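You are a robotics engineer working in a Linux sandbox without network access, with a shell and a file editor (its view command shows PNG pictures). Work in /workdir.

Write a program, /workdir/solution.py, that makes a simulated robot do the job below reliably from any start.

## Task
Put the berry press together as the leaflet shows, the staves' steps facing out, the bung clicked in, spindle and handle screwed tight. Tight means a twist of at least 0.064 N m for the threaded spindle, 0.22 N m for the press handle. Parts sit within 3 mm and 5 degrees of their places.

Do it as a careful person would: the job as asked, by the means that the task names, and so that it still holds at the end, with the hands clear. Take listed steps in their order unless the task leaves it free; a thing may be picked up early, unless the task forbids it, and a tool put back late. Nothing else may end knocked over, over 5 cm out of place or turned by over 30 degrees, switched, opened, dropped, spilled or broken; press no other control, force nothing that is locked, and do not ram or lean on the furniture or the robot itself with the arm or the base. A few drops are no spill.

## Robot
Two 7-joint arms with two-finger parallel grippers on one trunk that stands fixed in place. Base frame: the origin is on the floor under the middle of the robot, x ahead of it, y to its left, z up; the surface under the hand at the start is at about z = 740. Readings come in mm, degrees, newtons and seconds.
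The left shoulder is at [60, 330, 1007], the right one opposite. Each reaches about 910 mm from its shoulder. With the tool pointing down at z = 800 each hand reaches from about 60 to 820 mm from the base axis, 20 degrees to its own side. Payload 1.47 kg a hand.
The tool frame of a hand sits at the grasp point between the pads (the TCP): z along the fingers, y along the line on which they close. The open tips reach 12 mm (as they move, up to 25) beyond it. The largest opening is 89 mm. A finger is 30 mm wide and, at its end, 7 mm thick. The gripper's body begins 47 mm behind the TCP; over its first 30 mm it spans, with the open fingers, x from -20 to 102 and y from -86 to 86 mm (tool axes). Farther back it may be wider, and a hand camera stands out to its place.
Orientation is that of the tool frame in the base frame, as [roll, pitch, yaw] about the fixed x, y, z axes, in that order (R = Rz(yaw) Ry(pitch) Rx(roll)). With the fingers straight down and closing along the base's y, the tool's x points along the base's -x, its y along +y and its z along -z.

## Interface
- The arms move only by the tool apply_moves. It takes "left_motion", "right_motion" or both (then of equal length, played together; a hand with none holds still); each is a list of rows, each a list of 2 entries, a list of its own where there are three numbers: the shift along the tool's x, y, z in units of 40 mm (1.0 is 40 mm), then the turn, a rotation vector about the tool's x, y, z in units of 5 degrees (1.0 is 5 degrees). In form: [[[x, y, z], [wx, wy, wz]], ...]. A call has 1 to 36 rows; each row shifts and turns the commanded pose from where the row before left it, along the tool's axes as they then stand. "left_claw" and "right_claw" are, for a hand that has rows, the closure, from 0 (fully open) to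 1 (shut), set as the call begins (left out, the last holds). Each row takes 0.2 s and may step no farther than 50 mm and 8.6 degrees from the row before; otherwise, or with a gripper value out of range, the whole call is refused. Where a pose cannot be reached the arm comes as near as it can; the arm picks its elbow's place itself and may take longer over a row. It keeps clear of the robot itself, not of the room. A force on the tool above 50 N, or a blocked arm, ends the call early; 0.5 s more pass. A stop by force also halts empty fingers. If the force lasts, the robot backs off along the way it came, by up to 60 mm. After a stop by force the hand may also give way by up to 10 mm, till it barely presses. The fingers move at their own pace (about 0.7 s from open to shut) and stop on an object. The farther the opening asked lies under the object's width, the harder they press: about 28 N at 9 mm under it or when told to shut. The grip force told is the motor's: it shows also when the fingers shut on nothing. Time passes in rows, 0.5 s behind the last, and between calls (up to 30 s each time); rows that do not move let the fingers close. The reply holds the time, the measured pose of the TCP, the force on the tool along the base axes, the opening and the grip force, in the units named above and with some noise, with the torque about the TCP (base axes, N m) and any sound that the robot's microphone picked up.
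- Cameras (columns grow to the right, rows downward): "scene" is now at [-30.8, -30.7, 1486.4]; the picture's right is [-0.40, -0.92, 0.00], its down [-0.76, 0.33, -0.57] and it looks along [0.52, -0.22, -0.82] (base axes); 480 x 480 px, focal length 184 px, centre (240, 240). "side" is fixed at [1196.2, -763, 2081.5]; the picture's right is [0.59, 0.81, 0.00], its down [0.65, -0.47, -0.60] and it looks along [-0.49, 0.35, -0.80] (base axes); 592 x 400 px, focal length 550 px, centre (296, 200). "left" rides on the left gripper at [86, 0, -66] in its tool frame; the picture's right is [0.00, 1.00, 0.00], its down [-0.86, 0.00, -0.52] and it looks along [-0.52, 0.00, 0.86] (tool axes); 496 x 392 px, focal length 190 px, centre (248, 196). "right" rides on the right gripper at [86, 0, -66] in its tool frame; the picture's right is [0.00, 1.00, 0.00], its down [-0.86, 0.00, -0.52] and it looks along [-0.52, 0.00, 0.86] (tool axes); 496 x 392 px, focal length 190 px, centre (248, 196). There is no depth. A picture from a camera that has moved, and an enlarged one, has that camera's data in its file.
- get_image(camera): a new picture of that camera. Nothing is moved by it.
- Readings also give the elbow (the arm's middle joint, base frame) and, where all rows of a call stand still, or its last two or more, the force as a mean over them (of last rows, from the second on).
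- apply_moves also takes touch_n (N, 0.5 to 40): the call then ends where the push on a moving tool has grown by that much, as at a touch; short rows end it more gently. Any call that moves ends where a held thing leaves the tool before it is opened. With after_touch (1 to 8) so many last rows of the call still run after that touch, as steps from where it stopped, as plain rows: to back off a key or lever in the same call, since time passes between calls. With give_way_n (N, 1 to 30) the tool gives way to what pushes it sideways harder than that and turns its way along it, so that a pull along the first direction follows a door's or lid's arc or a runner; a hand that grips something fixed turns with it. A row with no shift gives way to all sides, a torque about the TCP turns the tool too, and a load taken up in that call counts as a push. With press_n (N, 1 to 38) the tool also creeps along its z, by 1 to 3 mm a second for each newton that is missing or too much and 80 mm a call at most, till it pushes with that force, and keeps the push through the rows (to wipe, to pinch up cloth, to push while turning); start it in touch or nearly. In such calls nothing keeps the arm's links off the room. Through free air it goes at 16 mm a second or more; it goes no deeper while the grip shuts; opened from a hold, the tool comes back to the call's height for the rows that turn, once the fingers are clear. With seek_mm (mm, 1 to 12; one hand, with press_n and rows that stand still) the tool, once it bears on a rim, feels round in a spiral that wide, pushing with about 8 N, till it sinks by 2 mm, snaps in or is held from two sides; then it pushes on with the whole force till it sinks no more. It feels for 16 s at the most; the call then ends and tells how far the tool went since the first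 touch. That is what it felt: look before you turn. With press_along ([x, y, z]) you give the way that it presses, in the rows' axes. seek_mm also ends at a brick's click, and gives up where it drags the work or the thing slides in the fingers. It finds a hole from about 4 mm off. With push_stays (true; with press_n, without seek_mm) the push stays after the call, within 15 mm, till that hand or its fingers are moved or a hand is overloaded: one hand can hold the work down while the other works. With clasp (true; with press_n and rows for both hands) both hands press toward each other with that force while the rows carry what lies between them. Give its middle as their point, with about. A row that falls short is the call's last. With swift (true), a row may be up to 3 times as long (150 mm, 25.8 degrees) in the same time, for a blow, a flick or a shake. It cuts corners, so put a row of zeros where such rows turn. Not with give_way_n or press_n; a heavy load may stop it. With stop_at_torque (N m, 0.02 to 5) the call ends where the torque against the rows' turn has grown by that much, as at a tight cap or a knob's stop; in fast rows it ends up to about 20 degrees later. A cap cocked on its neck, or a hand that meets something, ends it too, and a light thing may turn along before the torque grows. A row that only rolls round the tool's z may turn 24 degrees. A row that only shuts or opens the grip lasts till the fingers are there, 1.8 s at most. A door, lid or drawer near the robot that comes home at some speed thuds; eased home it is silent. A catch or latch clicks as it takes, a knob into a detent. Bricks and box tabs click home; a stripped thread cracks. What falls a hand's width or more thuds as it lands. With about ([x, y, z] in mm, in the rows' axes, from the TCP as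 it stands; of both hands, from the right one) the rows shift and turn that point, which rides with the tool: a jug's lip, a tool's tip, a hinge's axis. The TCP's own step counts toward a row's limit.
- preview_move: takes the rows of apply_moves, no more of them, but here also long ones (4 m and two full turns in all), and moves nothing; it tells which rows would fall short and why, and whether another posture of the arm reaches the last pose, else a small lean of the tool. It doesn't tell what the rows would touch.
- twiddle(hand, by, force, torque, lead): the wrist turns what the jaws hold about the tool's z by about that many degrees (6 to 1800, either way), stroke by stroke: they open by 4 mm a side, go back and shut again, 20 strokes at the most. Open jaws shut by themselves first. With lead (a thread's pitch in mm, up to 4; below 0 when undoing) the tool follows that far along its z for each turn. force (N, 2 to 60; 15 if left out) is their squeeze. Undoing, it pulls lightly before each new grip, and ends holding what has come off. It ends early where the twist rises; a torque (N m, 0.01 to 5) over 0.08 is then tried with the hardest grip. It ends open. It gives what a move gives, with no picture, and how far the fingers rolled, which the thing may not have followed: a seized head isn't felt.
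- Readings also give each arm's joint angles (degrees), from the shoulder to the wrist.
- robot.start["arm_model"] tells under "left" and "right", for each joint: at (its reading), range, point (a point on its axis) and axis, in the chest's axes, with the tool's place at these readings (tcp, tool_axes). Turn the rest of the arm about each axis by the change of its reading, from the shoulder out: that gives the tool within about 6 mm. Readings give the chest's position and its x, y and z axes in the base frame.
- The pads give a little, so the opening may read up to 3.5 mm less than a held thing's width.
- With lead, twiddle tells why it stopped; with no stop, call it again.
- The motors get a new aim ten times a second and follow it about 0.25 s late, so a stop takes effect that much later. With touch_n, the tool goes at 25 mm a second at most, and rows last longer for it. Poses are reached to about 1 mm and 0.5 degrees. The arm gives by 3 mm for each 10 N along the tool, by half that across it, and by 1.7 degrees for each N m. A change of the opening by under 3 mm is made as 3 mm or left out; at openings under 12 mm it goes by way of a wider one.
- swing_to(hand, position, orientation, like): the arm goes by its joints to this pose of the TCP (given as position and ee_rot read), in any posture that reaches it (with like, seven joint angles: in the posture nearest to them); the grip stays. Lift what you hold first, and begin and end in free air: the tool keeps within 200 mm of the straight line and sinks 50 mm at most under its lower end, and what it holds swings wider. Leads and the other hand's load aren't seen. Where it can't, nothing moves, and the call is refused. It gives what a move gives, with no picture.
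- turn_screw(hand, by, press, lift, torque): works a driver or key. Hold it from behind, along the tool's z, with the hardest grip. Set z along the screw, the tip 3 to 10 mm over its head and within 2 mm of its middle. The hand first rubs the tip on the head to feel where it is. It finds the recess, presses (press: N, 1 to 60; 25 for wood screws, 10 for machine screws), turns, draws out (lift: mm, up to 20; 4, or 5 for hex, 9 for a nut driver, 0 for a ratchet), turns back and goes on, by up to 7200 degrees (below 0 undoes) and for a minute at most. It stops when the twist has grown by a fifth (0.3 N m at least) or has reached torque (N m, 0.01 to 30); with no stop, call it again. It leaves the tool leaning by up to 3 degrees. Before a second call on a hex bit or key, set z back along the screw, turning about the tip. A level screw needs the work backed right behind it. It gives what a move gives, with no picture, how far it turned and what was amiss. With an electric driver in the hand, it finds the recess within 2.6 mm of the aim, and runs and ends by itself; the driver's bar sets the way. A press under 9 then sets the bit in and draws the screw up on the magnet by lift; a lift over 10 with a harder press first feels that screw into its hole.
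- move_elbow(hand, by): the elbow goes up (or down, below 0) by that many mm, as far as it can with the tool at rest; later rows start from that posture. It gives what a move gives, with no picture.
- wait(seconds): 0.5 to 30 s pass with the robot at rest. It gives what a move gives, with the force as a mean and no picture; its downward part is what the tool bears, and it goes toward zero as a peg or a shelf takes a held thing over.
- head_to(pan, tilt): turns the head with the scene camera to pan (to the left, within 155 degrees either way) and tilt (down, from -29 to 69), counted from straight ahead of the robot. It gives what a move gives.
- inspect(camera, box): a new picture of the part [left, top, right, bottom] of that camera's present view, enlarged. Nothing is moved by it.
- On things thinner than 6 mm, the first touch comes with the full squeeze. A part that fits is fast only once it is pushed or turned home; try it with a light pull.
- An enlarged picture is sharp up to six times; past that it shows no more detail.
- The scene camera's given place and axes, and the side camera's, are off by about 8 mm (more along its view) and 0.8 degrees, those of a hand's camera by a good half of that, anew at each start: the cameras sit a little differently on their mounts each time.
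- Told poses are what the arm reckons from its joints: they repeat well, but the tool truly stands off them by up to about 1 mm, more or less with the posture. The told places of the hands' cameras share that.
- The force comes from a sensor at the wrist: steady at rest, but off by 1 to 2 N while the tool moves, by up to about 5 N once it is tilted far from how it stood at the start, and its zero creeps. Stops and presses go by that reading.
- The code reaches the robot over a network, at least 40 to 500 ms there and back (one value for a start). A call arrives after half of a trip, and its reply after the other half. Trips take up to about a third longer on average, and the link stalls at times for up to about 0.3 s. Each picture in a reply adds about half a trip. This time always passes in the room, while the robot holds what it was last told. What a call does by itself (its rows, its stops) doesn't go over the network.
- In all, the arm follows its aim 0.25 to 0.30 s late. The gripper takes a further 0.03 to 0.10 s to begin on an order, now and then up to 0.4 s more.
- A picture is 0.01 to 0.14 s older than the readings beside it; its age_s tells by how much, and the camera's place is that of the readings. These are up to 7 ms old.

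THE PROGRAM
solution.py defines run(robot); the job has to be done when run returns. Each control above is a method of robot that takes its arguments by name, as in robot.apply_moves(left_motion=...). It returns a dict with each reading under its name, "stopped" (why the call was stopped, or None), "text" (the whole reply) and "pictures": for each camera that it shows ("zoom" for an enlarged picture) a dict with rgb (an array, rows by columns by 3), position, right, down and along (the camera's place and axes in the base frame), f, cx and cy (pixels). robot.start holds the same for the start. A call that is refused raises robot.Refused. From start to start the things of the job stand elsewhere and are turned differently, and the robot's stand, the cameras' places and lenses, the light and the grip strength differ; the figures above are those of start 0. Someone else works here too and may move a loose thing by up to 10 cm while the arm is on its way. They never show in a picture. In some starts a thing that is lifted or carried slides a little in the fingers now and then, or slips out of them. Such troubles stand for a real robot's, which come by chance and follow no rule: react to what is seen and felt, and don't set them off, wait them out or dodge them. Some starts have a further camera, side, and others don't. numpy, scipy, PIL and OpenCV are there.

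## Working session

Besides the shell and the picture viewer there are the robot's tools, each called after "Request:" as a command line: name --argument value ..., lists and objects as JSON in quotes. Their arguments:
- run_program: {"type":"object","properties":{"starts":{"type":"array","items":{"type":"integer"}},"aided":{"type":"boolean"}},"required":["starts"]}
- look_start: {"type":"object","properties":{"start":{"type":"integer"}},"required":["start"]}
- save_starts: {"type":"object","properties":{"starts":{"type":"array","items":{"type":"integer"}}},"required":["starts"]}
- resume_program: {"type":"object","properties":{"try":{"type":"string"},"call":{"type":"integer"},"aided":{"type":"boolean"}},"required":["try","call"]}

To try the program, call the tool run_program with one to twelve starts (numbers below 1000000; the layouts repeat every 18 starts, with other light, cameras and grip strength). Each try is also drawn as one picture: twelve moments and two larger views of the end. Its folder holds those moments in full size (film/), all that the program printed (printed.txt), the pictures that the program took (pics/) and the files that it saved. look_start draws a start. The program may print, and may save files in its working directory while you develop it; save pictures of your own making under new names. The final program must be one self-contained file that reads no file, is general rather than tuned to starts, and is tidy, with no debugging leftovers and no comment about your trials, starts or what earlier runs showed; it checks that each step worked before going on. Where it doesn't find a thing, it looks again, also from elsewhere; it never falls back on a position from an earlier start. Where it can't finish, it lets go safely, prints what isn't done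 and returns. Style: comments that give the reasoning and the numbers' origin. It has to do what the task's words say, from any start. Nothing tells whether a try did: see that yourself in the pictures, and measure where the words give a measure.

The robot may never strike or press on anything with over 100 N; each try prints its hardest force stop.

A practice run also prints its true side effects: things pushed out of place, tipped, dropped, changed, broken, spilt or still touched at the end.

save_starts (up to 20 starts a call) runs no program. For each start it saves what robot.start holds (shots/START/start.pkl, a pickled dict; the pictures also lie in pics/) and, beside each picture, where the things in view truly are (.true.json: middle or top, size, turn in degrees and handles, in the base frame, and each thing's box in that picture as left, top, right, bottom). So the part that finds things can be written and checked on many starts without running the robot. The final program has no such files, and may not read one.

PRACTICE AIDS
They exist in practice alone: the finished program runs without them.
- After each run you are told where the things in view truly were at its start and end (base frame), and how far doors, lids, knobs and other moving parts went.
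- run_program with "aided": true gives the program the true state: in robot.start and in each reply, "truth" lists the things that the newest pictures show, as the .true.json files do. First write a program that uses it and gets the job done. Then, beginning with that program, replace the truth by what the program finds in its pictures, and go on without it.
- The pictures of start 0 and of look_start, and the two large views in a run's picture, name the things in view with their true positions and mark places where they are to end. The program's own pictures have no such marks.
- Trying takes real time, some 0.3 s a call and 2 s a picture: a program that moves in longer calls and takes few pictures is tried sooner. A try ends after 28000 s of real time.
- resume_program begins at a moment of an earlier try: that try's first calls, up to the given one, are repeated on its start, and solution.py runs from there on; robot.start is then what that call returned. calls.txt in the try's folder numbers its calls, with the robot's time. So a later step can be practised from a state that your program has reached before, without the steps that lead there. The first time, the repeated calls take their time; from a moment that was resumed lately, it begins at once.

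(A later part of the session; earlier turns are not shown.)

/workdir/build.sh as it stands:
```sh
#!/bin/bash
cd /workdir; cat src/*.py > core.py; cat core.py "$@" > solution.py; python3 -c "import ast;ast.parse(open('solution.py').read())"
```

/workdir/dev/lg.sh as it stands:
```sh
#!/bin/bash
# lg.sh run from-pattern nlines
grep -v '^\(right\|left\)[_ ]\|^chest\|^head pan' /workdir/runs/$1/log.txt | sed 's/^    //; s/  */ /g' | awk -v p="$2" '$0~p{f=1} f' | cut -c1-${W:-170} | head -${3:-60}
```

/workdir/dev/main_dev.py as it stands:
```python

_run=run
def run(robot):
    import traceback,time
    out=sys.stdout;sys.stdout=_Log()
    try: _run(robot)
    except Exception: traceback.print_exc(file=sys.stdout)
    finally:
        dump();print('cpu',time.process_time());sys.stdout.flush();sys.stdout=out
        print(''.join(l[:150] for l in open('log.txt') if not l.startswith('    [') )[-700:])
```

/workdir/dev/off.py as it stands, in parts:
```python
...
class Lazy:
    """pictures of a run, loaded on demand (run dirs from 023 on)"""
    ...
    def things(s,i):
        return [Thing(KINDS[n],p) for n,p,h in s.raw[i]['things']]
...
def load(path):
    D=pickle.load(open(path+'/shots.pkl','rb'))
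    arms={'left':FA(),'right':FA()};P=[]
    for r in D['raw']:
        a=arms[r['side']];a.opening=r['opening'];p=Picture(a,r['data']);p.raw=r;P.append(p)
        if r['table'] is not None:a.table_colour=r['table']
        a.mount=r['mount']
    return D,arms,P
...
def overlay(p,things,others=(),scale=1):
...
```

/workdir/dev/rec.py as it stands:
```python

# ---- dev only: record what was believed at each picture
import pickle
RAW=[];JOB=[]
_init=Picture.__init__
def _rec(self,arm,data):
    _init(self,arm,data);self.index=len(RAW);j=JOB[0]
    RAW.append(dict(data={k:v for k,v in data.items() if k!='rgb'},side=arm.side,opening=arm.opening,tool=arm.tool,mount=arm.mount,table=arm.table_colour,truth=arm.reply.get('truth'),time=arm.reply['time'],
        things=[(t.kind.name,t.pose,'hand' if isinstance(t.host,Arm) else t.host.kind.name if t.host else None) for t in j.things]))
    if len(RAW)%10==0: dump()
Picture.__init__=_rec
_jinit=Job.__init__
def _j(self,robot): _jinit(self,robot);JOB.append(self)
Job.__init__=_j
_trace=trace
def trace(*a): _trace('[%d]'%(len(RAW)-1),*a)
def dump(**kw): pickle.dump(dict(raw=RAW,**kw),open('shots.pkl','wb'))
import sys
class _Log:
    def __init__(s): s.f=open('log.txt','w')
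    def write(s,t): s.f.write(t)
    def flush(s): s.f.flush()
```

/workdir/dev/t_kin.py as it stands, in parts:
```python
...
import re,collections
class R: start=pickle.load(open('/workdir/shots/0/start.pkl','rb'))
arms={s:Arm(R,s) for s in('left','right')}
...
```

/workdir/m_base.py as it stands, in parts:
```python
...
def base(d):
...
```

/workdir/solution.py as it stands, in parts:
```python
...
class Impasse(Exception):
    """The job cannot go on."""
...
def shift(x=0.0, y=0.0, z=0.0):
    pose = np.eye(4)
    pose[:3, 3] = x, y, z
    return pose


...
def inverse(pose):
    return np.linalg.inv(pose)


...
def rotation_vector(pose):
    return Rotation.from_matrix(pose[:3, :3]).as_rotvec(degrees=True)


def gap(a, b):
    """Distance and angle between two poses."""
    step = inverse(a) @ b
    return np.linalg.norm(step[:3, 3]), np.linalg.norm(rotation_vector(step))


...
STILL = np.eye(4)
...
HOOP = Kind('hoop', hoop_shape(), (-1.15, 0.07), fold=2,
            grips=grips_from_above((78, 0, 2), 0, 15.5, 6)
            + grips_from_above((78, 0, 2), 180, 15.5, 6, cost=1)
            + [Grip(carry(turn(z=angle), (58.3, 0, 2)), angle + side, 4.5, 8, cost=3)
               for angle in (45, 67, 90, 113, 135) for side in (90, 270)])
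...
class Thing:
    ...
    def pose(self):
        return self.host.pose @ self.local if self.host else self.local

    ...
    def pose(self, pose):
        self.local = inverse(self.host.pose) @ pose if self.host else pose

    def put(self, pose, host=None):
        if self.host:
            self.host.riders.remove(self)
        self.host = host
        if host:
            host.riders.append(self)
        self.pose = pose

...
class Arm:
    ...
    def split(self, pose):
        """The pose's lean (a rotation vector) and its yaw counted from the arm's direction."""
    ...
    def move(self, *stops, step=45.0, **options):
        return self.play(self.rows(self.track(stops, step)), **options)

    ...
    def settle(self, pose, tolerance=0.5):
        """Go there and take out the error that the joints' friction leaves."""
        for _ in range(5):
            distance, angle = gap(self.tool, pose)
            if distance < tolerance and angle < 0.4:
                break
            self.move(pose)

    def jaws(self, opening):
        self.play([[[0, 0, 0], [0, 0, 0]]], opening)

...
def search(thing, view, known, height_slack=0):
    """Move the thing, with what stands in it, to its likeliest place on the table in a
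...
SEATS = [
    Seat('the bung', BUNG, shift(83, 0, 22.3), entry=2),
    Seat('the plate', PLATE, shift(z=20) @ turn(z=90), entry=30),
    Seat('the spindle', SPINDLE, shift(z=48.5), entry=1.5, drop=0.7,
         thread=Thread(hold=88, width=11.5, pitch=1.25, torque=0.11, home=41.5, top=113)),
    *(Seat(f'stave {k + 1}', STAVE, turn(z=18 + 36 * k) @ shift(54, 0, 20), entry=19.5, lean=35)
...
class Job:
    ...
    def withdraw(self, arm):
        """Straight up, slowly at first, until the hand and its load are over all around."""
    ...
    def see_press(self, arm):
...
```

View /workdir/runs/026_start223/film.png

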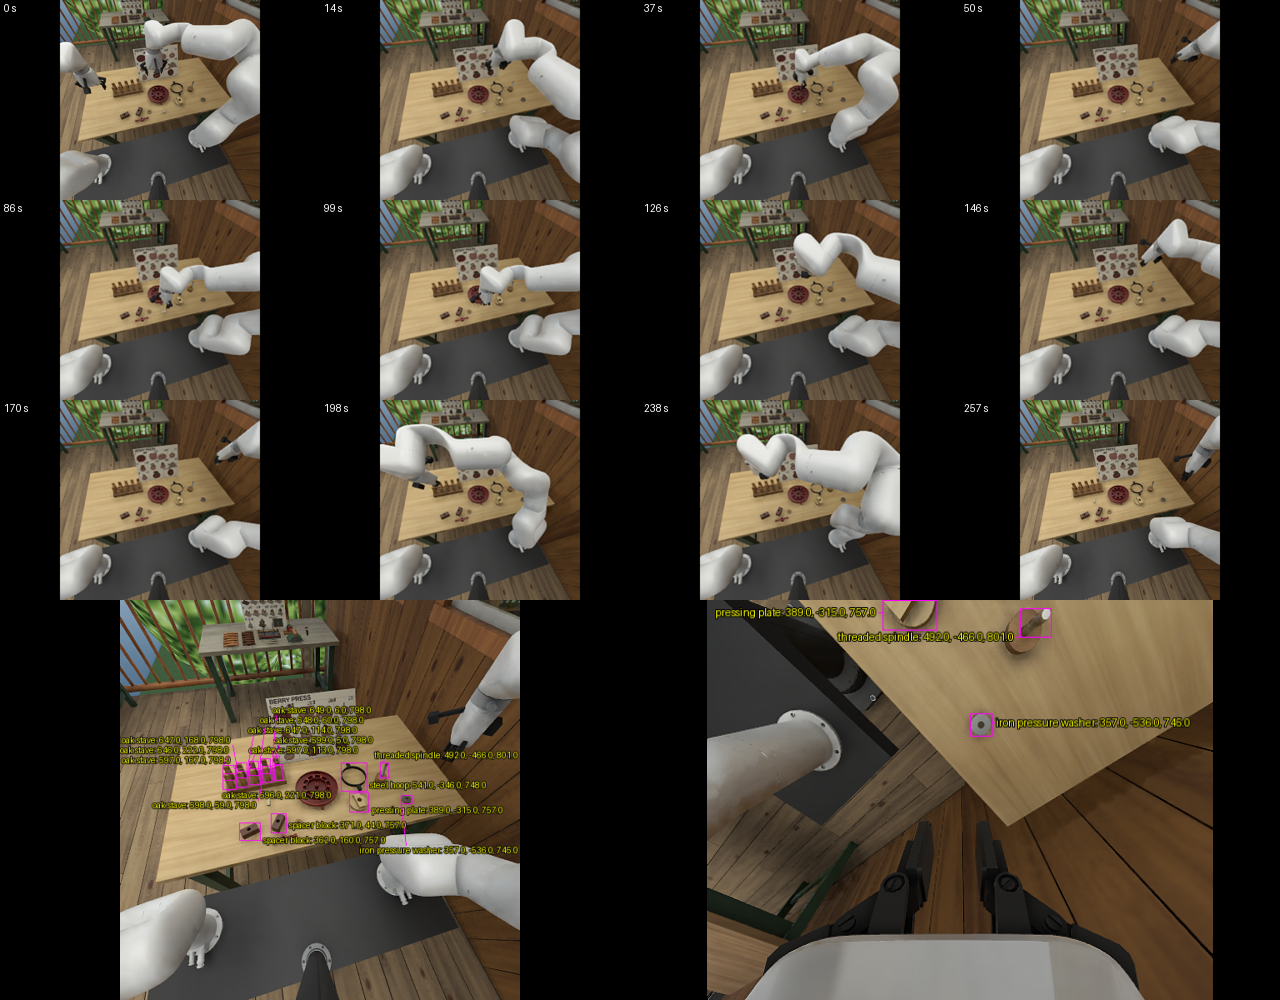

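```bash
cd /workdir && W=160 dev/lg.sh 026_start227 "===== the hoop" 32 | cut -c1-130; W=160 dev/lg.sh 026_start222 "===== the hoop" 9 | cut -c1-150; cat > dev/t_truth.py <<'EOF'
from off import *
run,name,a,b=sys.argv[1],sys.argv[2],int(sys.argv[3]),int(sys.argv[4])
R=pickle.load(open('/workdir/runs/'+run+'/shots.pkl','rb'))['raw']
for i in range(a,min(b,len(R))):
    t=R[i]['truth']
    if not t: print(i,None);continue
    if isinstance(t,dict): t=[x for v in t.values() for x in (v['things'] if isinstance(v,dict) else v)]
    print(i,[ {k:v for k,v in x.items() if k not in('box','name','size')} for x in t if name in x['name']][:int(sys.argv[5]) if len(sys.argv)>5 else 1])
EOF
cd dev; python3 t_truth.py 026_start222 hoop 152 160 | cut -c1-300; python3 t_truth.py 026_start227 hoop 119 126 | cut -c1-300
```

```text
[116] ===== the hoop 1188.5
[116] pick hoop [ 541.96 -549.58 748.45] right grip 0 cost 0.34 2.15 direct yaw [0. 0. 0.] 111.03
[117] sight 0.88 [-0.61 -0.25 0. ] 0.3
[117] gripped 16.1 [ 0.3 -0.4 0.7] [0.2 0.48]
[118] taken 0.91 [-0.43 -0.6 -0. ] [-0.4 -0.11 -0.01]
[118] deliver seat 2.33 [0.11 0.4 0. ] 262.68
[119] held 0.87 [-0.04 -0.01 -2.67] [ 0.5 -2.16 0.14] [0.86, 0.87, 0.33, 0.81, 0.54]
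[120] press 0.86 [ 454.8 -199.96 740. ] 0.16
[120] insert [0. 0.] 20.57 [ 0. -0.3 -1.4] [-0.1 -0.03]
[120] pushed 2.77 [-1.9 1.4 7.5]
[121] seated hoop 0.85 1.37 3.6 [ 0.68 0.28 -0.07]
[121] lug [ 454. -122.4 870.6] [0.4 0.1 2.1]
[121] lug [ 455.1 -121.7 870. ] [-1.1 -0.2 4.8]
[121] lug [ 455.3 -121.6 869.9] [-2.1 -0.3 9. ]
[121] lug [ 455.3 -121.4 869.8] [-1.1 -1.4 10.6]
[122] seated hoop 0.76 1.28 1.34 [ 0.66 0.3 -0.27]
[122] ===== the lower block 1246.4
[122] pick block [320.32 70.87 756.9 ] right grip 5 cost 2.07 3.08 direct yaw [-0. 0. 0.] 193.68
[123] sight 0.87 [1.16 1.13 0. ] 0.04
[123] gripped 29.9 [ 0.3 -0.6 0.9] [1.02 0.45]
[124] taken 0.87 [-0.31 0.19 -0. ] [-0.22 -0.3 -0.1 ]
[124] deliver seat 3.1 [ 0.22 -0.3 0. ] 161.82
[125] held 0.81 [-0. -0.01 0.51] [-0.26 -0.36 -0.36] [0.81, 0.8, 0.41, 0.78, 0.76]
[126] press 0.86 [ 455.14 -200.97 740. ] 0.09
[126] insert [0. 0.] -2.63 [ 0.5 -0.5 0.2] [1.05 1.94]
[127] seated block 0.76 -2.77 2.17 [-0.4 -0.7 -0.55]
[127] ===== the upper block 1289.5
[127] pick block [492.16 287.73 756.9 ] left grip 0 cost 0.3 8.8 [356. 106. 780.02] yaw [0. 0. 0.] 120.25
[128] sight 0.89 [-0.11 -0.49 0. ] 0.14
[128] gripped 29.9 [-0.8 0.3 -0.4] [0.59 0.32]
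[129] taken 0.78 [ 0.2 0.52 -0. ] [ 0.06 -0.63 -0.34]
[129] deliver [356.66 106.06 780.02] 8.8 [-0.52 0.37 0. ] 96.71
[149] ===== the hoop 1779.7
[149] pick hoop [ 720.72 -418.93 748.45] right grip 0 cost 0.41 2.13 direct yaw [0. 0. 0.] 98.54
[150] sight 0.79 [0.16 0.27 0. ] 0.1
[150] gripped 16.1 [-0.3 -0.3 0.1] [0.35 0.42]
[151] taken 0.9 [ 1.01 0.36 -0. ] [-0.38 -0.49 -0.34]
[151] deliver seat 2.0 [0.49 0.38 0. ] 259.3
[152] held 0.84 [ 0.07 0.57 -1.37] [ 0.67 -0.73 -0.75] [0.82, 0.84, 0.34, 0.79, 0.6]
[153] press 0.84 [ 604.11 -149.58 740. ] 0.21
[153] insert [0. 0.] 20.87 [-0.8 -0.1 -1.8] [ 0.43 -0.81]
152 [{'centre': [604.0, -152.0, 920.0], 'yaw': -90.0, 'tilt': 0, 'foot_top_z': [911.0, 928.0], 'handles': [[604.0, -229.0, 920.0], [604.0, -75.0, 920.0]]}]
153 [{'centre': [605.0, -151.0, 920.0], 'yaw': -91.0, 'tilt': 1, 'foot_top_z': [910.0, 930.0], 'handles': [[604.0, -228.0, 919.0], [606.0, -74.0, 922.0]]}]
154 [{'centre': [605.0, -146.0, 850.0], 'yaw': -91.0, 'tilt': 1, 'foot_top_z': [841.0, 860.0], 'handles': [[604.0, -223.0, 851.0], [607.0, -69.0, 850.0]]}]
155 [{'centre': [604.0, -147.0, 850.0], 'yaw': -90.0, 'tilt': 1, 'foot_top_z': [839.0, 860.0], 'handles': [[604.0, -224.0, 852.0], [604.0, -70.0, 849.0]]}]
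156 [{'centre': [604.0, -147.0, 850.0], 'yaw': -90.0, 'tilt': 1, 'foot_top_z': [839.0, 860.0], 'handles': [[604.0, -224.0, 852.0], [604.0, -70.0, 849.0]]}]
157 [{'centre': [604.0, -147.0, 850.0], 'yaw': -90.0, 'tilt': 1, 'foot_top_z': [839.0, 860.0], 'handles': [[604.0, -224.0, 852.0], [604.0, -70.0, 849.0]]}]
158 [{'centre': [604.0, -147.0, 850.0], 'yaw': -90.0, 'tilt': 1, 'foot_top_z': [839.0, 860.0], 'handles': [[604.0, -224.0, 852.0], [604.0, -70.0, 849.0]]}]
159 [{'centre': [604.0, -147.0, 850.0], 'yaw': -90.0, 'tilt': 1, 'foot_top_z': [839.0, 860.0], 'handles': [[604.0, -224.0, 852.0], [604.0, -70.0, 849.0]]}]
119 [{'centre': [456.0, -203.0, 919.0], 'yaw': -90.0, 'tilt': 0, 'foot_top_z': [910.0, 928.0], 'handles': [[456.0, -280.0, 920.0], [456.0, -126.0, 919.0]]}]
120 [{'centre': [456.0, -201.0, 919.0], 'yaw': -90.0, 'tilt': 2, 'foot_top_z': [908.0, 930.0], 'handles': [[456.0, -278.0, 917.0], [456.0, -124.0, 922.0]]}]
121 [{'centre': [456.0, -197.0, 849.0], 'yaw': -90.0, 'tilt': 0, 'foot_top_z': [840.0, 859.0], 'handles': [[456.0, -274.0, 850.0], [456.0, -120.0, 850.0]]}]
122 [{'centre': [455.0, -197.0, 849.0], 'yaw': -90.0, 'tilt': 0, 'foot_top_z': [840.0, 858.0], 'handles': [[455.0, -274.0, 850.0], [455.0, -120.0, 849.0]]}]
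123 [{'centre': [455.0, -197.0, 849.0], 'yaw': -90.0, 'tilt': 0, 'foot_top_z': [840.0, 858.0], 'handles': [[455.0, -274.0, 850.0], [455.0, -120.0, 849.0]]}]
124 [{'centre': [455.0, -197.0, 849.0], 'yaw': -90.0, 'tilt': 0, 'foot_top_z': [840.0, 858.0], 'handles': [[455.0, -274.0, 850.0], [455.0, -120.0, 849.0]]}]
125 [{'centre': [455.0, -197.0, 849.0], 'yaw': -90.0, 'tilt': 0, 'foot_top_z': [840.0, 858.0], 'handles': [[455.0, -274.0, 850.0], [455.0, -120.0, 849.0]]}]
```

```bash
cd /workdir/dev && cat > t_show.py <<'EOF'
from off import *
# t_show.py run out i j k ... : montage of pictures with believed overlay (prefix r for raw)
L=Lazy('/workdir/runs/'+sys.argv[1]);ims=[]
for a in sys.argv[3:]:
    i=int(a.lstrip('r'));p=L[i]
    im=p.raw['data']['rgb'].copy() if a[0]=='r' else overlay(p,L.things(i))
    im=np.ascontiguousarray(im);cv2.putText(im,a,(5,20),0,0.7,(255,255,0),2);ims.append(cv2.resize(im,(620,490)))
while len(ims)%3 and len(ims)>3: ims.append(0*ims[0])
rows=[np.hstack(ims[k:k+3]) for k in range(0,len(ims),3)]
cv2.imwrite(sys.argv[2],np.vstack(rows)[...,::-1])
EOF
python3 t_show.py 026_start222 /tmp/m.png r153 r154 r155
```

```text
(no output)
```

View /tmp/m.png

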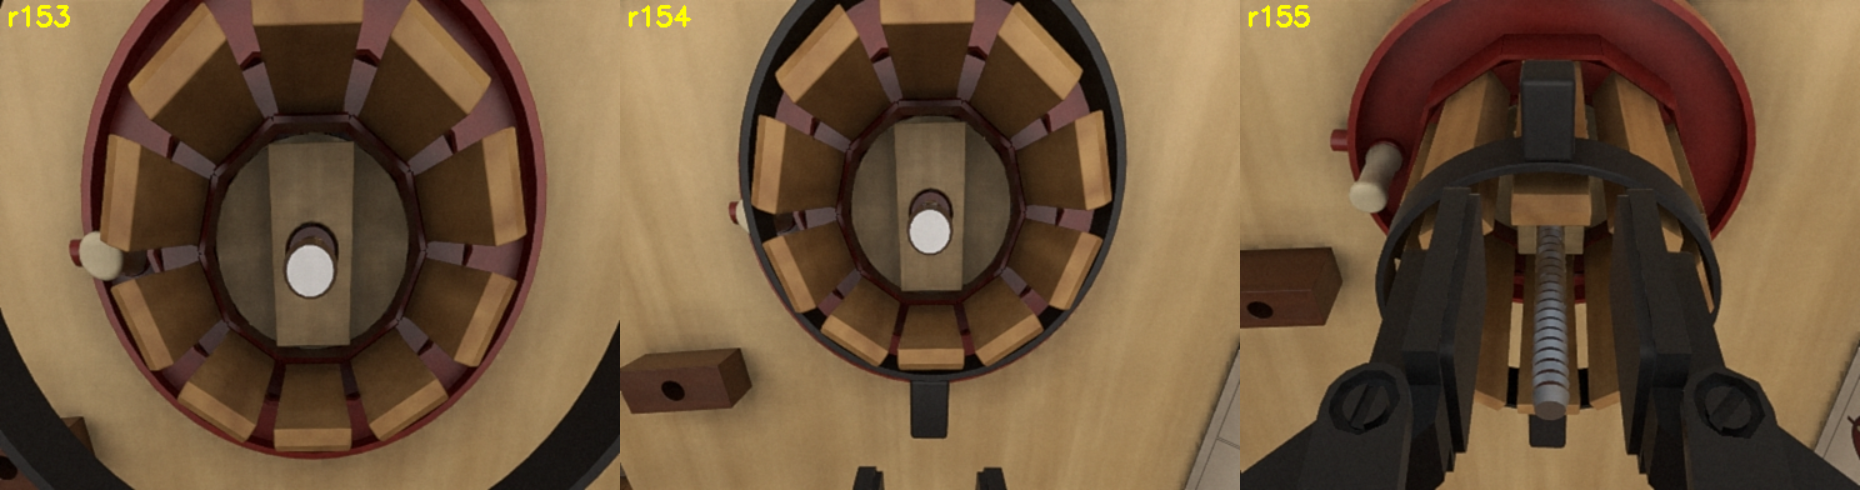

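```bash
cd /workdir && ls runs/026_start222; awk '$0~/ 18[0-9][0-9]\./ || $0~/ 18[0-9][0-9] /' runs/026_start222/calls.txt | cut -c1-220 | head -40; cd dev; for n in 216:112 217:103 218:115 219:118 220:133 221:109 224:121; do echo $n; python3 t_truth.py 026_start${n%:*} hoop $((${n#*:}+1)) $((${n#*:}+4)) | sed "s/'yaw.*'handles'//" | cut -c1-300; done
```

```text
calls.txt
film
film.png
log.txt
pics
printed.txt
shots.pkl
solution.py
928 1800.3 s apply_moves
929 1801.8 s apply_moves
930 1802.3 s inspect
931 1804.2 s apply_moves
932 1805.8 s apply_moves
933 1806.3 s preview_move
934 1812.0 s apply_moves
935 1812.4 s inspect
936 1813.8 s apply_moves
937 1814.2 s inspect
938 1817.1 s apply_moves
939 1818.1 s apply_moves
940 1819.3 s apply_moves
941 1820.4 s apply_moves
942 1821.5 s apply_moves
943 1822.7 s apply_moves
944 1824.9 s apply_moves
945 1828.0 s apply_moves
946 1829.9 s apply_moves
947 1831.7 s apply_moves
948 1833.1 s apply_moves
949 1833.5 s inspect
950 1834.8 s apply_moves
951 1835.2 s preview_move
952 1837.5 s apply_moves
953 1839.9 s apply_moves
954 1841.1 s apply_moves
955 1842.2 s apply_moves
956 1843.3 s apply_moves
957 1844.4 s apply_moves
958 1845.5 s apply_moves
959 1847.1 s apply_moves
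960 1848.2 s apply_moves
961 1849.3 s apply_moves
962 1850.4 s apply_moves
963 1851.5 s apply_moves
964 1852.6 s apply_moves
965 1853.7 s apply_moves
966 1855.5 s apply_moves
967 1857.2 s apply_moves
216:112
113 [{'centre': [455.0, -250.0, 920.0], : [[455.0, -173.0, 922.0], [455.0, -327.0, 919.0]]}]
114 [{'centre': [455.0, -251.0, 852.0], : [[456.0, -174.0, 857.0], [454.0, -328.0, 848.0]]}]
115 [{'centre': [455.0, -250.0, 849.0], : [[455.0, -173.0, 849.0], [456.0, -327.0, 849.0]]}]
217:103
104 [{'centre': [456.0, -250.0, 919.0], : [[456.0, -173.0, 917.0], [456.0, -327.0, 923.0]]}]
105 [{'centre': [454.0, -252.0, 849.0], : [[455.0, -175.0, 849.0], [454.0, -329.0, 849.0]]}]
106 [{'centre': [455.0, -251.0, 849.0], : [[454.0, -174.0, 849.0], [455.0, -328.0, 849.0]]}]
218:115
116 [{'centre': [555.0, -251.0, 920.0], : [[553.0, -174.0, 920.0], [556.0, -328.0, 920.0]]}]
117 [{'centre': [555.0, -251.0, 849.0], : [[554.0, -174.0, 851.0], [556.0, -328.0, 849.0]]}]
118 [{'centre': [556.0, -251.0, 848.0], : [[556.0, -174.0, 849.0], [556.0, -328.0, 849.0]]}]
219:118
119 [{'centre': [505.0, -252.0, 921.0], : [[505.0, -175.0, 923.0], [505.0, -329.0, 920.0]]}]
120 [{'centre': [507.0, -252.0, 853.0], : [[509.0, -176.0, 858.0], [506.0, -329.0, 849.0]]}]
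121 [{'centre': [505.0, -253.0, 849.0], : [[505.0, -176.0, 850.0], [504.0, -330.0, 849.0]]}]
220:133
134 [{'centre': [505.0, -150.0, 919.0], : [[505.0, -73.0, 920.0], [506.0, -227.0, 919.0]]}]
135 [{'centre': [506.0, -151.0, 849.0], : [[506.0, -74.0, 849.0], [505.0, -228.0, 849.0]]}]
136 [{'centre': [505.0, -150.0, 848.0], : [[505.0, -73.0, 849.0], [506.0, -227.0, 849.0]]}]
221:109
110 [{'centre': [505.0, -301.0, 919.0], : [[504.0, -224.0, 920.0], [506.0, -378.0, 919.0]]}]
111 [{'centre': [504.0, -301.0, 849.0], : [[504.0, -224.0, 850.0], [505.0, -378.0, 849.0]]}]
112 [{'centre': [507.0, -300.0, 849.0], : [[507.0, -223.0, 849.0], [506.0, -377.0, 849.0]]}]
224:121
122 [{'centre': [506.0, -200.0, 919.0], : [[506.0, -123.0, 918.0], [506.0, -277.0, 921.0]]}]
123 [{'centre': [505.0, -201.0, 849.0], : [[504.0, -124.0, 850.0], [506.0, -278.0, 849.0]]}]
124 [{'centre': [506.0, -201.0, 849.0], : [[506.0, -124.0, 849.0], [506.0, -278.0, 849.0]]}]
```

```bash
cd /workdir && cat > dev/mkresume.py <<'EOF'
"""mkresume.py run pic seat [script.py]: solution.py that goes on from that picture's call"""
import sys,pickle,re,subprocess,numpy as np
run,pic,seat=sys.argv[1],int(sys.argv[2]),int(sys.argv[3])
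R=pickle.load(open('/workdir/runs/%s/shots.pkl'%run,'rb'))['raw'];r=R[pic]
calls=[int(l.split()[0]) for l in open('/workdir/runs/%s/calls.txt'%run) if re.search('inspect|get_image',l)]
mounts={s:([x['mount'] for x in R[:pic+1] if x['side']==s] or [None])[-1] for s in('left','right')}
tables={s:([x['table'] for x in R[:pic+1] if x['side']==s] or [None])[-1] for s in('left','right')}
L=lambda a:None if a is None else np.array(a).tolist()
state=dict(things=[(n,L(p),h) for n,p,h in r['things']],mounts={k:L(v) for k,v in mounts.items()},tables={k:L(v) for k,v in tables.items()},side=r['side'],seat=seat,
  whole={s:None for s in('left','right')})
st=pickle.load(open('/workdir/shots/0/start.pkl','rb'))
import json,glob
for s in 'left','right':
    j=json.load(open('/workdir/runs/%s/pics/000_%s.json'%(run,s)));state['whole'][s]={k:j[k] for k in('f','cx','cy')}
src='STATE=%r\n'%state+'''
_j2=Job.__init__
def _restore(job,robot):
    robot.start.setdefault('pictures',{})
    for s,w in STATE['whole'].items(): robot.start['pictures'][s]=dict(w,rgb=np.zeros((392,496,3)))
    _j2(job,robot)
    pool=[job.base,job.leaflet]+job.inventory;got=[]
    for t in pool: t.put(STILL)
    for n,p,h in STATE['things']:
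        t=next(t for t in pool if t.kind.name==n and t not in job.things);t.put(np.array(p));job.things.append(t);got.append((t,h))
    for t,h in got:
        if h=='hand':
            a=getattr(job,STATE['side']);t.put(t.pose,a);a.grasp=a.opening;job.part=t
            a.grip=min(t.kind.grips,key=lambda g:min(gap(t.pose@s@g.tool,a.tool)[0]+gap(t.pose@s@g.tool,a.tool)[1] for s in t.kind.symmetries))
        elif h: t.put(t.pose,next(x for x in pool if x.kind.name==h))
    for s in 'left','right':
        a=getattr(job,s)
        if STATE['mounts'][s]: a.mount=np.array(STATE['mounts'][s]);a.table_colour=np.array(STATE['tables'][s]);a.calibrated=True
    b=job.base.pose[:2,3];job.area=(b+(-249,-643),(915,b[1]+643));job.bearings=True
    job.get_bearings=lambda:(script(job),True)[1]
Job.__init__=_restore
del SEATS[:STATE['seat']]
def script(job): pass
def truths(job,name):
    t=job.right.reply.get('truth') or []
    if isinstance(t,dict): t=[x for v in t.values() for x in (v['things'] if isinstance(v,dict) else v)]
    return [x for x in t if name in x['name']]
'''
open('/tmp/state.py','w').write(src)
subprocess.run(['/workdir/build.sh','dev/rec.py','/tmp/state.py']+sys.argv[4:]+['dev/main_dev.py'])
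print('resume try',run,'call',calls[pic])
EOF
cat runs/026_start222/pics/000_left.json | head -c 600; cat > dev/x_hoop.py <<'EOF'
def script(job):
    arm=job.right;part=arm.load;seat=SEATS[0]
    job.see_press(arm)
    local=min((seat.pose@s for s in HOOP.symmetries),key=lambda l:gap(job.base.pose@l,part.pose)[1])
    def tool(h): return shift(z=h)@job.base.pose@local@inverse(part.local)
    def show(tag):
        t=truths(job,'hoop')[0];d=inverse(tool(0))@arm.tool
        print(tag,np.round(arm.tool[:3,3]-tool(0)[:3,3],1),np.round(rotation_vector(d),1),arm.force,arm.reply['right_torque'],t['centre'],t['tilt'],t['handles'],arm.sounds)
    arm.move(tool(31),step=8);arm.settle(tool(29),0.3);show('hover')
    for h in np.arange(26,-3,-2):
        arm.move(tool(h),step=2);show(h)
        if arm.force[2]>14: break
    arm.jaws(28);show('open')
    job.withdraw(arm);show('up')
    print([(t['centre'],t['tilt']) for t in truths(job,'stave')])
    SEATS.clear();raise Impasse('x')
EOF
python3 dev/mkresume.py 026_start222 153 13 dev/x_hoop.py
```

```text
{"position": [388.2, 244.1, 1066.9], "right": [-0.0017, 1.0, 0.0002], "down": [0.8554, 0.0014, 0.518], "along": [0.518, 0.0011, -0.8554], "f": 189.8, "cx": 248.0, "cy": 196.0, "age_s": 0.11}resume try 026_start222 call 937
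```

Request:
resume_program --try "026_start222" --call 937 --aided true

```text
start 222: the program ran to its end; ended at 1870 s after 34 calls; force stops 0; side effects: none; picture: runs/027_start222/film.png
truly, at the start (base frame, mm): oak stave middle [597.0, 285.0, 798.0], turned -170.0 degrees; oak stave middle [607.0, 232.0, 798.0], turned -170.0 degrees; oak stave middle [616.0, 179.0, 798.0], turned -170.0 degrees; oak stave middle [625.0, 126.0, 798.0], turned -170.0 degrees; oak stave middle [634.0, 72.0, 798.0], turned -170.0 degrees; oak stave middle [647.0, 294.0, 798.0], turned -170.0 degrees; oak stave middle [656.0, 241.0, 798.0], turned -170.0 degrees; oak stave middle [665.0, 187.0, 798.0], turned -170.0 degrees; oak stave middle [674.0, 134.0, 798.0], turned -170.0 degrees; oak stave middle [683.0, 81.0, 798.0], turned -170.0 degrees; steel hoop middle [722.0, -418.0, 748.0], turned 98.0 degrees; pressing plate middle [519.0, -337.0, 757.0], turned -169.0 degrees; spacer block middle [440.0, -250.0, 757.0], turned -176.0 degrees; spacer block middle [489.0, 224.0, 757.0], turned -19.0 degrees; iron pressure washer middle [430.0, -460.0, 745.0], turned -164.0 degrees; threaded spindle middle [650.0, -573.0, 801.0], turned -79.0 degrees
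truly, at the end (base frame, mm): oak stave middle [605.0, -96.0, 812.0], turned 90.0 degrees; oak stave middle [655.0, -134.0, 813.0], turned 18.0 degrees; oak stave middle [635.0, -191.0, 813.0], turned -54.0 degrees; oak stave middle [574.0, -193.0, 813.0], turned -126.0 degrees; oak stave middle [554.0, -167.0, 812.0], turned -162.0 degrees; oak stave middle [554.0, -133.0, 812.0], turned 162.0 degrees; oak stave middle [573.0, -107.0, 812.0], turned 126.0 degrees; oak stave middle [636.0, -107.0, 812.0], turned 54.0 degrees; oak stave middle [654.0, -166.0, 813.0], turned -18.0 degrees; oak stave middle [605.0, -202.0, 813.0], turned -90.0 degrees; steel hoop middle [602.0, -147.0, 855.0], turned -91.0 degrees; pressing plate middle [605.0, -150.0, 777.0], turned -90.0 degrees; spacer block middle [440.0, -250.0, 757.0], turned -176.0 degrees; spacer block middle [489.0, 224.0, 757.0], turned -19.0 degrees; iron pressure washer middle [430.0, -460.0, 745.0], turned -164.0 degrees; threaded spindle middle [605.0, -150.0, 838.0], turned 30.0 degrees
  0.2 -1.1] [ 0.1 -0.3 -0.2] [-2.1  2.2  7. ] [0.43, -0.29, 0.22] [604.0, -152.0, 858.0] 9 [[604.0, -228.0, 846.0], [605.0, -76.0, 870.0]] []
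open [-0.2 -0.1 -0.9] [ 0.1 -0.3 -0.2] [-0.8 -0.2  0.7] [0.03, -0.11, 0.02] [602.0, -147.0, 855.0] 6 [[601.0, -224.0, 848.0], [603.0, -71.0, 863.0]] [up [-0.5 -0.5 63.9] [ 0.1 -0.6  0.3] [-1.  -0.7 -0.2] [0.09, -0.14, 0.01] [602.0, -147.0, 855.0] 6 [[601.0, -224.0, 848.0], [603.0, -71.0, 863.0]] []
[([605.0, -96.0, 812.0], 0), ([655.0, -134.0, 813.0], 1), ([635.0, -191.0, 813.0], 3), ([574.0, -193.0, 813.0], 1), ([554.0, -167.0, 812.0], 0), ([554Giving up: x. Not done: the hoop, the lower block, the upper block, the washer, the handle.
cpu 1.541269028
```

```bash
cd /workdir && cut -c1-330 runs/027_start222/log.txt; W=200 dev/lg.sh 026_start222 "===== stave 1 " 400 | grep "seated\|insert\|pushed" | cut -c1-100
```

```text
    [0] press 0.83 [ 604.18 -149.49  740.  ] 0.13
hover [-0.1 -0.1 29.1] [ 0.3  0.1 -0.1] [-0.6 -0.2 -1.5] [-0.11, -0.09, 0.02] [605.0, -151.0, 877.0] 1 [[603.0, -228.0, 876.0], [606.0, -74.0, 879.0]] []
26 [ 0.1 -0.1 26.2] [ 0.3  0.1 -0.1] [-0.8 -0.5 -1.6] [-0.06, -0.12, 0.03] [605.0, -151.0, 874.0] 1 [[603.0, -228.0, 873.0], [606.0, -74.0, 876.0]] []
24 [ 0.2  0.7 24.1] [-0.4 -0.   0.3] [-0.9  0.  -1.8] [-0.13, -0.13, 0.02] [606.0, -150.0, 872.0] 1 [[604.0, -227.0, 871.0], [607.0, -73.0, 874.0]] []
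22 [-0.5 -0.4 22. ] [ 0.1 -0.  -0.1] [-0.7 -0.4 -1.4] [-0.09, -0.1, 0.03] [604.0, -151.0, 870.0] 1 [[603.0, -228.0, 869.0], [605.0, -75.0, 871.0]] []
20 [ 1.2  0.4 21.5] [ 0.1  0.2 -0.2] [-2.1 -0.4  2. ] [-0.03, -0.05, 0.07] [605.0, -151.0, 869.0] 1 [[604.0, -228.0, 868.0], [607.0, -74.0, 871.0]] []
18 [-0.4  1.1 18.9] [-0.4  0.6  0.1] [-0.7  1.   3.3] [0.22, -0.17, 0.1] [604.0, -150.0, 868.0] 2 [[603.0, -227.0, 866.0], [606.0, -73.0, 870.0]] []
16 [ 0.1  1.3 16.7] [-0.   0.2 -0.2] [-1.7  1.5  5.5] [0.42, -0.19, 0.13] [605.0, -150.0, 865.0] 2 [[604.0, -227.0, 864.0], [606.0, -73.0, 868.0]] []
14 [ 0.6  0.9 14.8] [ 0.1  0.4 -0.3] [-1.7  2.8  5.9] [0.47, -0.12, 0.12] [605.0, -150.0, 864.0] 2 [[604.0, -227.0, 862.0], [606.0, -73.0, 867.0]] []
12 [-0.4  0.4 11.7] [-0.1 -0.1 -0.2] [-0.4  3.4  4.1] [0.47, -0.24, 0.15] [604.0, -151.0, 863.0] 4 [[603.0, -228.0, 859.0], [605.0, -74.0, 868.0]] []
10 [-0.4 -0.9  9.9] [ 0.1 -0.1  0.3] [-2.7  1.8  4.8] [0.52, -0.24, 0.25] [605.0, -152.0, 863.0] 5 [[603.0, -229.0, 857.0], [606.0, -76.0, 869.0]] []
8 [-0.4 -0.7  7.9] [ 0.3 -0.1 -0.1] [-2.3  1.3  5.4] [0.51, -0.26, 0.19] [604.0, -152.0, 862.0] 5 [[603.0, -229.0, 855.0], [605.0, -76.0, 869.0]] []
6 [0.6 0.2 6.2] [-0.1  0.1 -0.1] [-3.1  1.4  5.5] [0.54, -0.16, 0.24] [605.0, -151.0, 861.0] 6 [[604.0, -228.0, 854.0], [606.0, -75.0, 869.0]] []
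4 [0.2 0.1 5.1] [-0.2  0.1 -0.1] [-1.8  2.1  5.5] [0.49, -0.19, 0.19] [605.0, -151.0, 860.0] 7 [[604.0, -228.0, 852.0], [605.0, -75.0, 870.0]] []
2 [-0.  -0.   1.3] [-0.   0.1 -0.1] [-1.6  2.3  5.2] [0.45, -0.25, 0.22] [605.0, -152.0, 859.0] 8 [[604.0, -228.0, 849.0], [605.0, -76.0, 869.0]] []
0 [-0.2 -0.   0.5] [-0.1  0.1 -0.1] [-2.3  2.1  6. ] [0.45, -0.25, 0.23] [604.0, -152.0, 858.0] 8 [[603.0, -228.0, 848.0], [605.0, -76.0, 870.0]] []
-2 [ 0.2  0.2 -1.1] [ 0.1 -0.3 -0.2] [-2.1  2.2  7. ] [0.43, -0.29, 0.22] [604.0, -152.0, 858.0] 9 [[604.0, -228.0, 846.0], [605.0, -76.0, 870.0]] []
open [-0.2 -0.1 -0.9] [ 0.1 -0.3 -0.2] [-0.8 -0.2  0.7] [0.03, -0.11, 0.02] [602.0, -147.0, 855.0] 6 [[601.0, -224.0, 848.0], [603.0, -71.0, 863.0]] []
up [-0.5 -0.5 63.9] [ 0.1 -0.6  0.3] [-1.  -0.7 -0.2] [0.09, -0.14, 0.01] [602.0, -147.0, 855.0] 6 [[601.0, -224.0, 848.0], [603.0, -71.0, 863.0]] []
[([605.0, -96.0, 812.0], 0), ([655.0, -134.0, 813.0], 1), ([635.0, -191.0, 813.0], 3), ([574.0, -193.0, 813.0], 1), ([554.0, -167.0, 812.0], 0), ([554.0, -133.0, 812.0], 0), ([573.0, -107.0, 812.0], 0), ([636.0, -107.0, 812.0], 0), ([654.0, -166.0, 813.0], 2), ([605.0, -202.0, 813.0], 2)]
Giving up: x. Not done: the hoop, the lower block, the upper block, the washer, the handle.
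cpu 1.541269028
[67] insert [0. 0.] 0.02 [-0.6 0. 0.8] [0.14 0.43]
[68] seated stave 0.74 3.63 0.72 [ 0.18 -0.22 0.29]
[76] insert [0. 0.] -0.03 [-0.6 0. 1.3] [-0.16 0.67]
[77] seated stave 0.79 1.92 0.63 [-0.09 -0.14 0.63]
[85] insert [0. 0.] 18.6 [-0.5 -0.2 1.2] [0.37 0.6 ]
[85] insert [1.4 0. ] 19.6 [-0.4 0.3 0.9] [2.17 0.2 ]
[85] insert [0.7 1.2] 18.1 [-0.7 -0.1 0.7] [0.17 1.2 ]
[85] insert [-0.7 1.2] -0.5 [-0.6 -0.5 0.9] [0.07 1.1 ]
[86] seated stave 0.81 2.24 0.68 [-0.15 0.04 0.11]
[94] insert [0. 0.] 0.91 [ 0.4 1.5 -0.1] [-0.23 0.22]
[95] seated stave 0.83 2.68 0.72 [-0.04 0.06 0.24]
[103] insert [0. 0.] 20.41 [-0.7 0.2 0.5] [-0.24 0.17]
[103] insert [1.4 0. ] 22.51 [-0.4 -0.4 0.4] [ 2.06 -0.63]
[103] insert [0.7 1.2] 0.81 [-0.6 -0.1 0.3] [0.26 0.77]
[104] seated stave 0.83 2.27 0.15 [-0.3 0. 0.64]
[112] insert [0. 0.] 19.7 [-0.5 0. -0.3] [-0.46 -0.11]
[112] insert [1.4 0. ] 21.5 [-0.5 -0.1 -0.4] [ 1.24 -0.81]
[112] insert [0.7 1.2] 20.8 [-0.4 0.1 -0.4] [0.84 1.29]
[112] insert [-0.7 1.2] 19.7 [-0.6 0.1 0. ] [-0.96 1.79]
[112] insert [-1.4 0. ] -0.1 [-0.1 0. 0.3] [-1.06 -0.11]
[113] seated stave 0.82 2.79 0.47 [-0.33 0.01 0.06]
[121] insert [0. 0.] 19.71 [-1.1 -0.2 0.1] [-0.04 -0.64]
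[121] insert [1.4 0. ] 19.51 [-0.5 -0.1 -0.1] [ 0.66 -0.24]
[121] insert [0.7 1.2] 20.41 [-0.7 0.1 -0.2] [0.26 0.66]
[121] insert [-0.7 1.2] 19.61 [-0.5 0.2 0.1] [-1.24 0.76]
[121] insert [-1.4 0. ] 19.61 [-0.8 -0.1 0.2] [-1.64 0.86]
[121] insert [-0.7 -1.2] 1.61 [-1. 1. -1.] [-1.04 -0.94]
[121] pushed -0.09 [-2.3 1.1 0.9]
[122] seated stave 0.78 0.79 0.54 [ 0.42 -0.07 -0.77]
[130] insert [0. 0.] -0.33 [-0.4 -0.6 0.6] [0.45 0.14]
[131] seated stave 0.78 -0.84 0.23 [ 0.68 -0.3 -1.43]
[139] insert [0. 0.] -0.83 [-0.5 -0.5 0.5] [-0.56 0.84]
[140] seated stave 0.78 0.46 0.11 [ 0.74 -0.26 -0.99]
[148] insert [0. 0.] 0.47 [-0.5 -0.4 0.4] [0.29 0.8 ]
[149] seated stave 0.82 2.02 0.43 [ 0.56 -0.17 -0.73]
[153] insert [0. 0.] 20.87 [-0.8 -0.1 -1.8] [ 0.43 -0.81]
[153] pushed 2.97 [-1. 1. 4.6]
[154] seated hoop 0.84 2.08 3.66 [-0.14 0.35 -1.41]
[155] seated hoop 0.76 2.15 0.8 [ 0.22 -0.69 0.02]
[159] insert [0. 0.] -1.39 [-1.2 -0.2 1.3] [ 0.72 -0.92]
[160] seated block 0.73 -0.86 1.51 [-0.3 0.42 -0.1 ]
[167] insert [0. 0.] 54.97 [-1.6 0.9 -0.5] [0.07 0.51]
[167] pushed 1.07 [-1.2 2.1 3.3]
[168] seated block 0.81 1.15 1.73 [-0.73 -0.08 0.04]
[172] insert [0. 0.] -0.46 [-1.3 -0.8 0.5] [-0.21 0.53]
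[173] seated washer 0.8 1.63 0.82 [ 0.19 1.84 -0.01]
[177] insert [0. 0.] -0.61 [-1.5 0. -2.1] [-0.18 -0.57]
```

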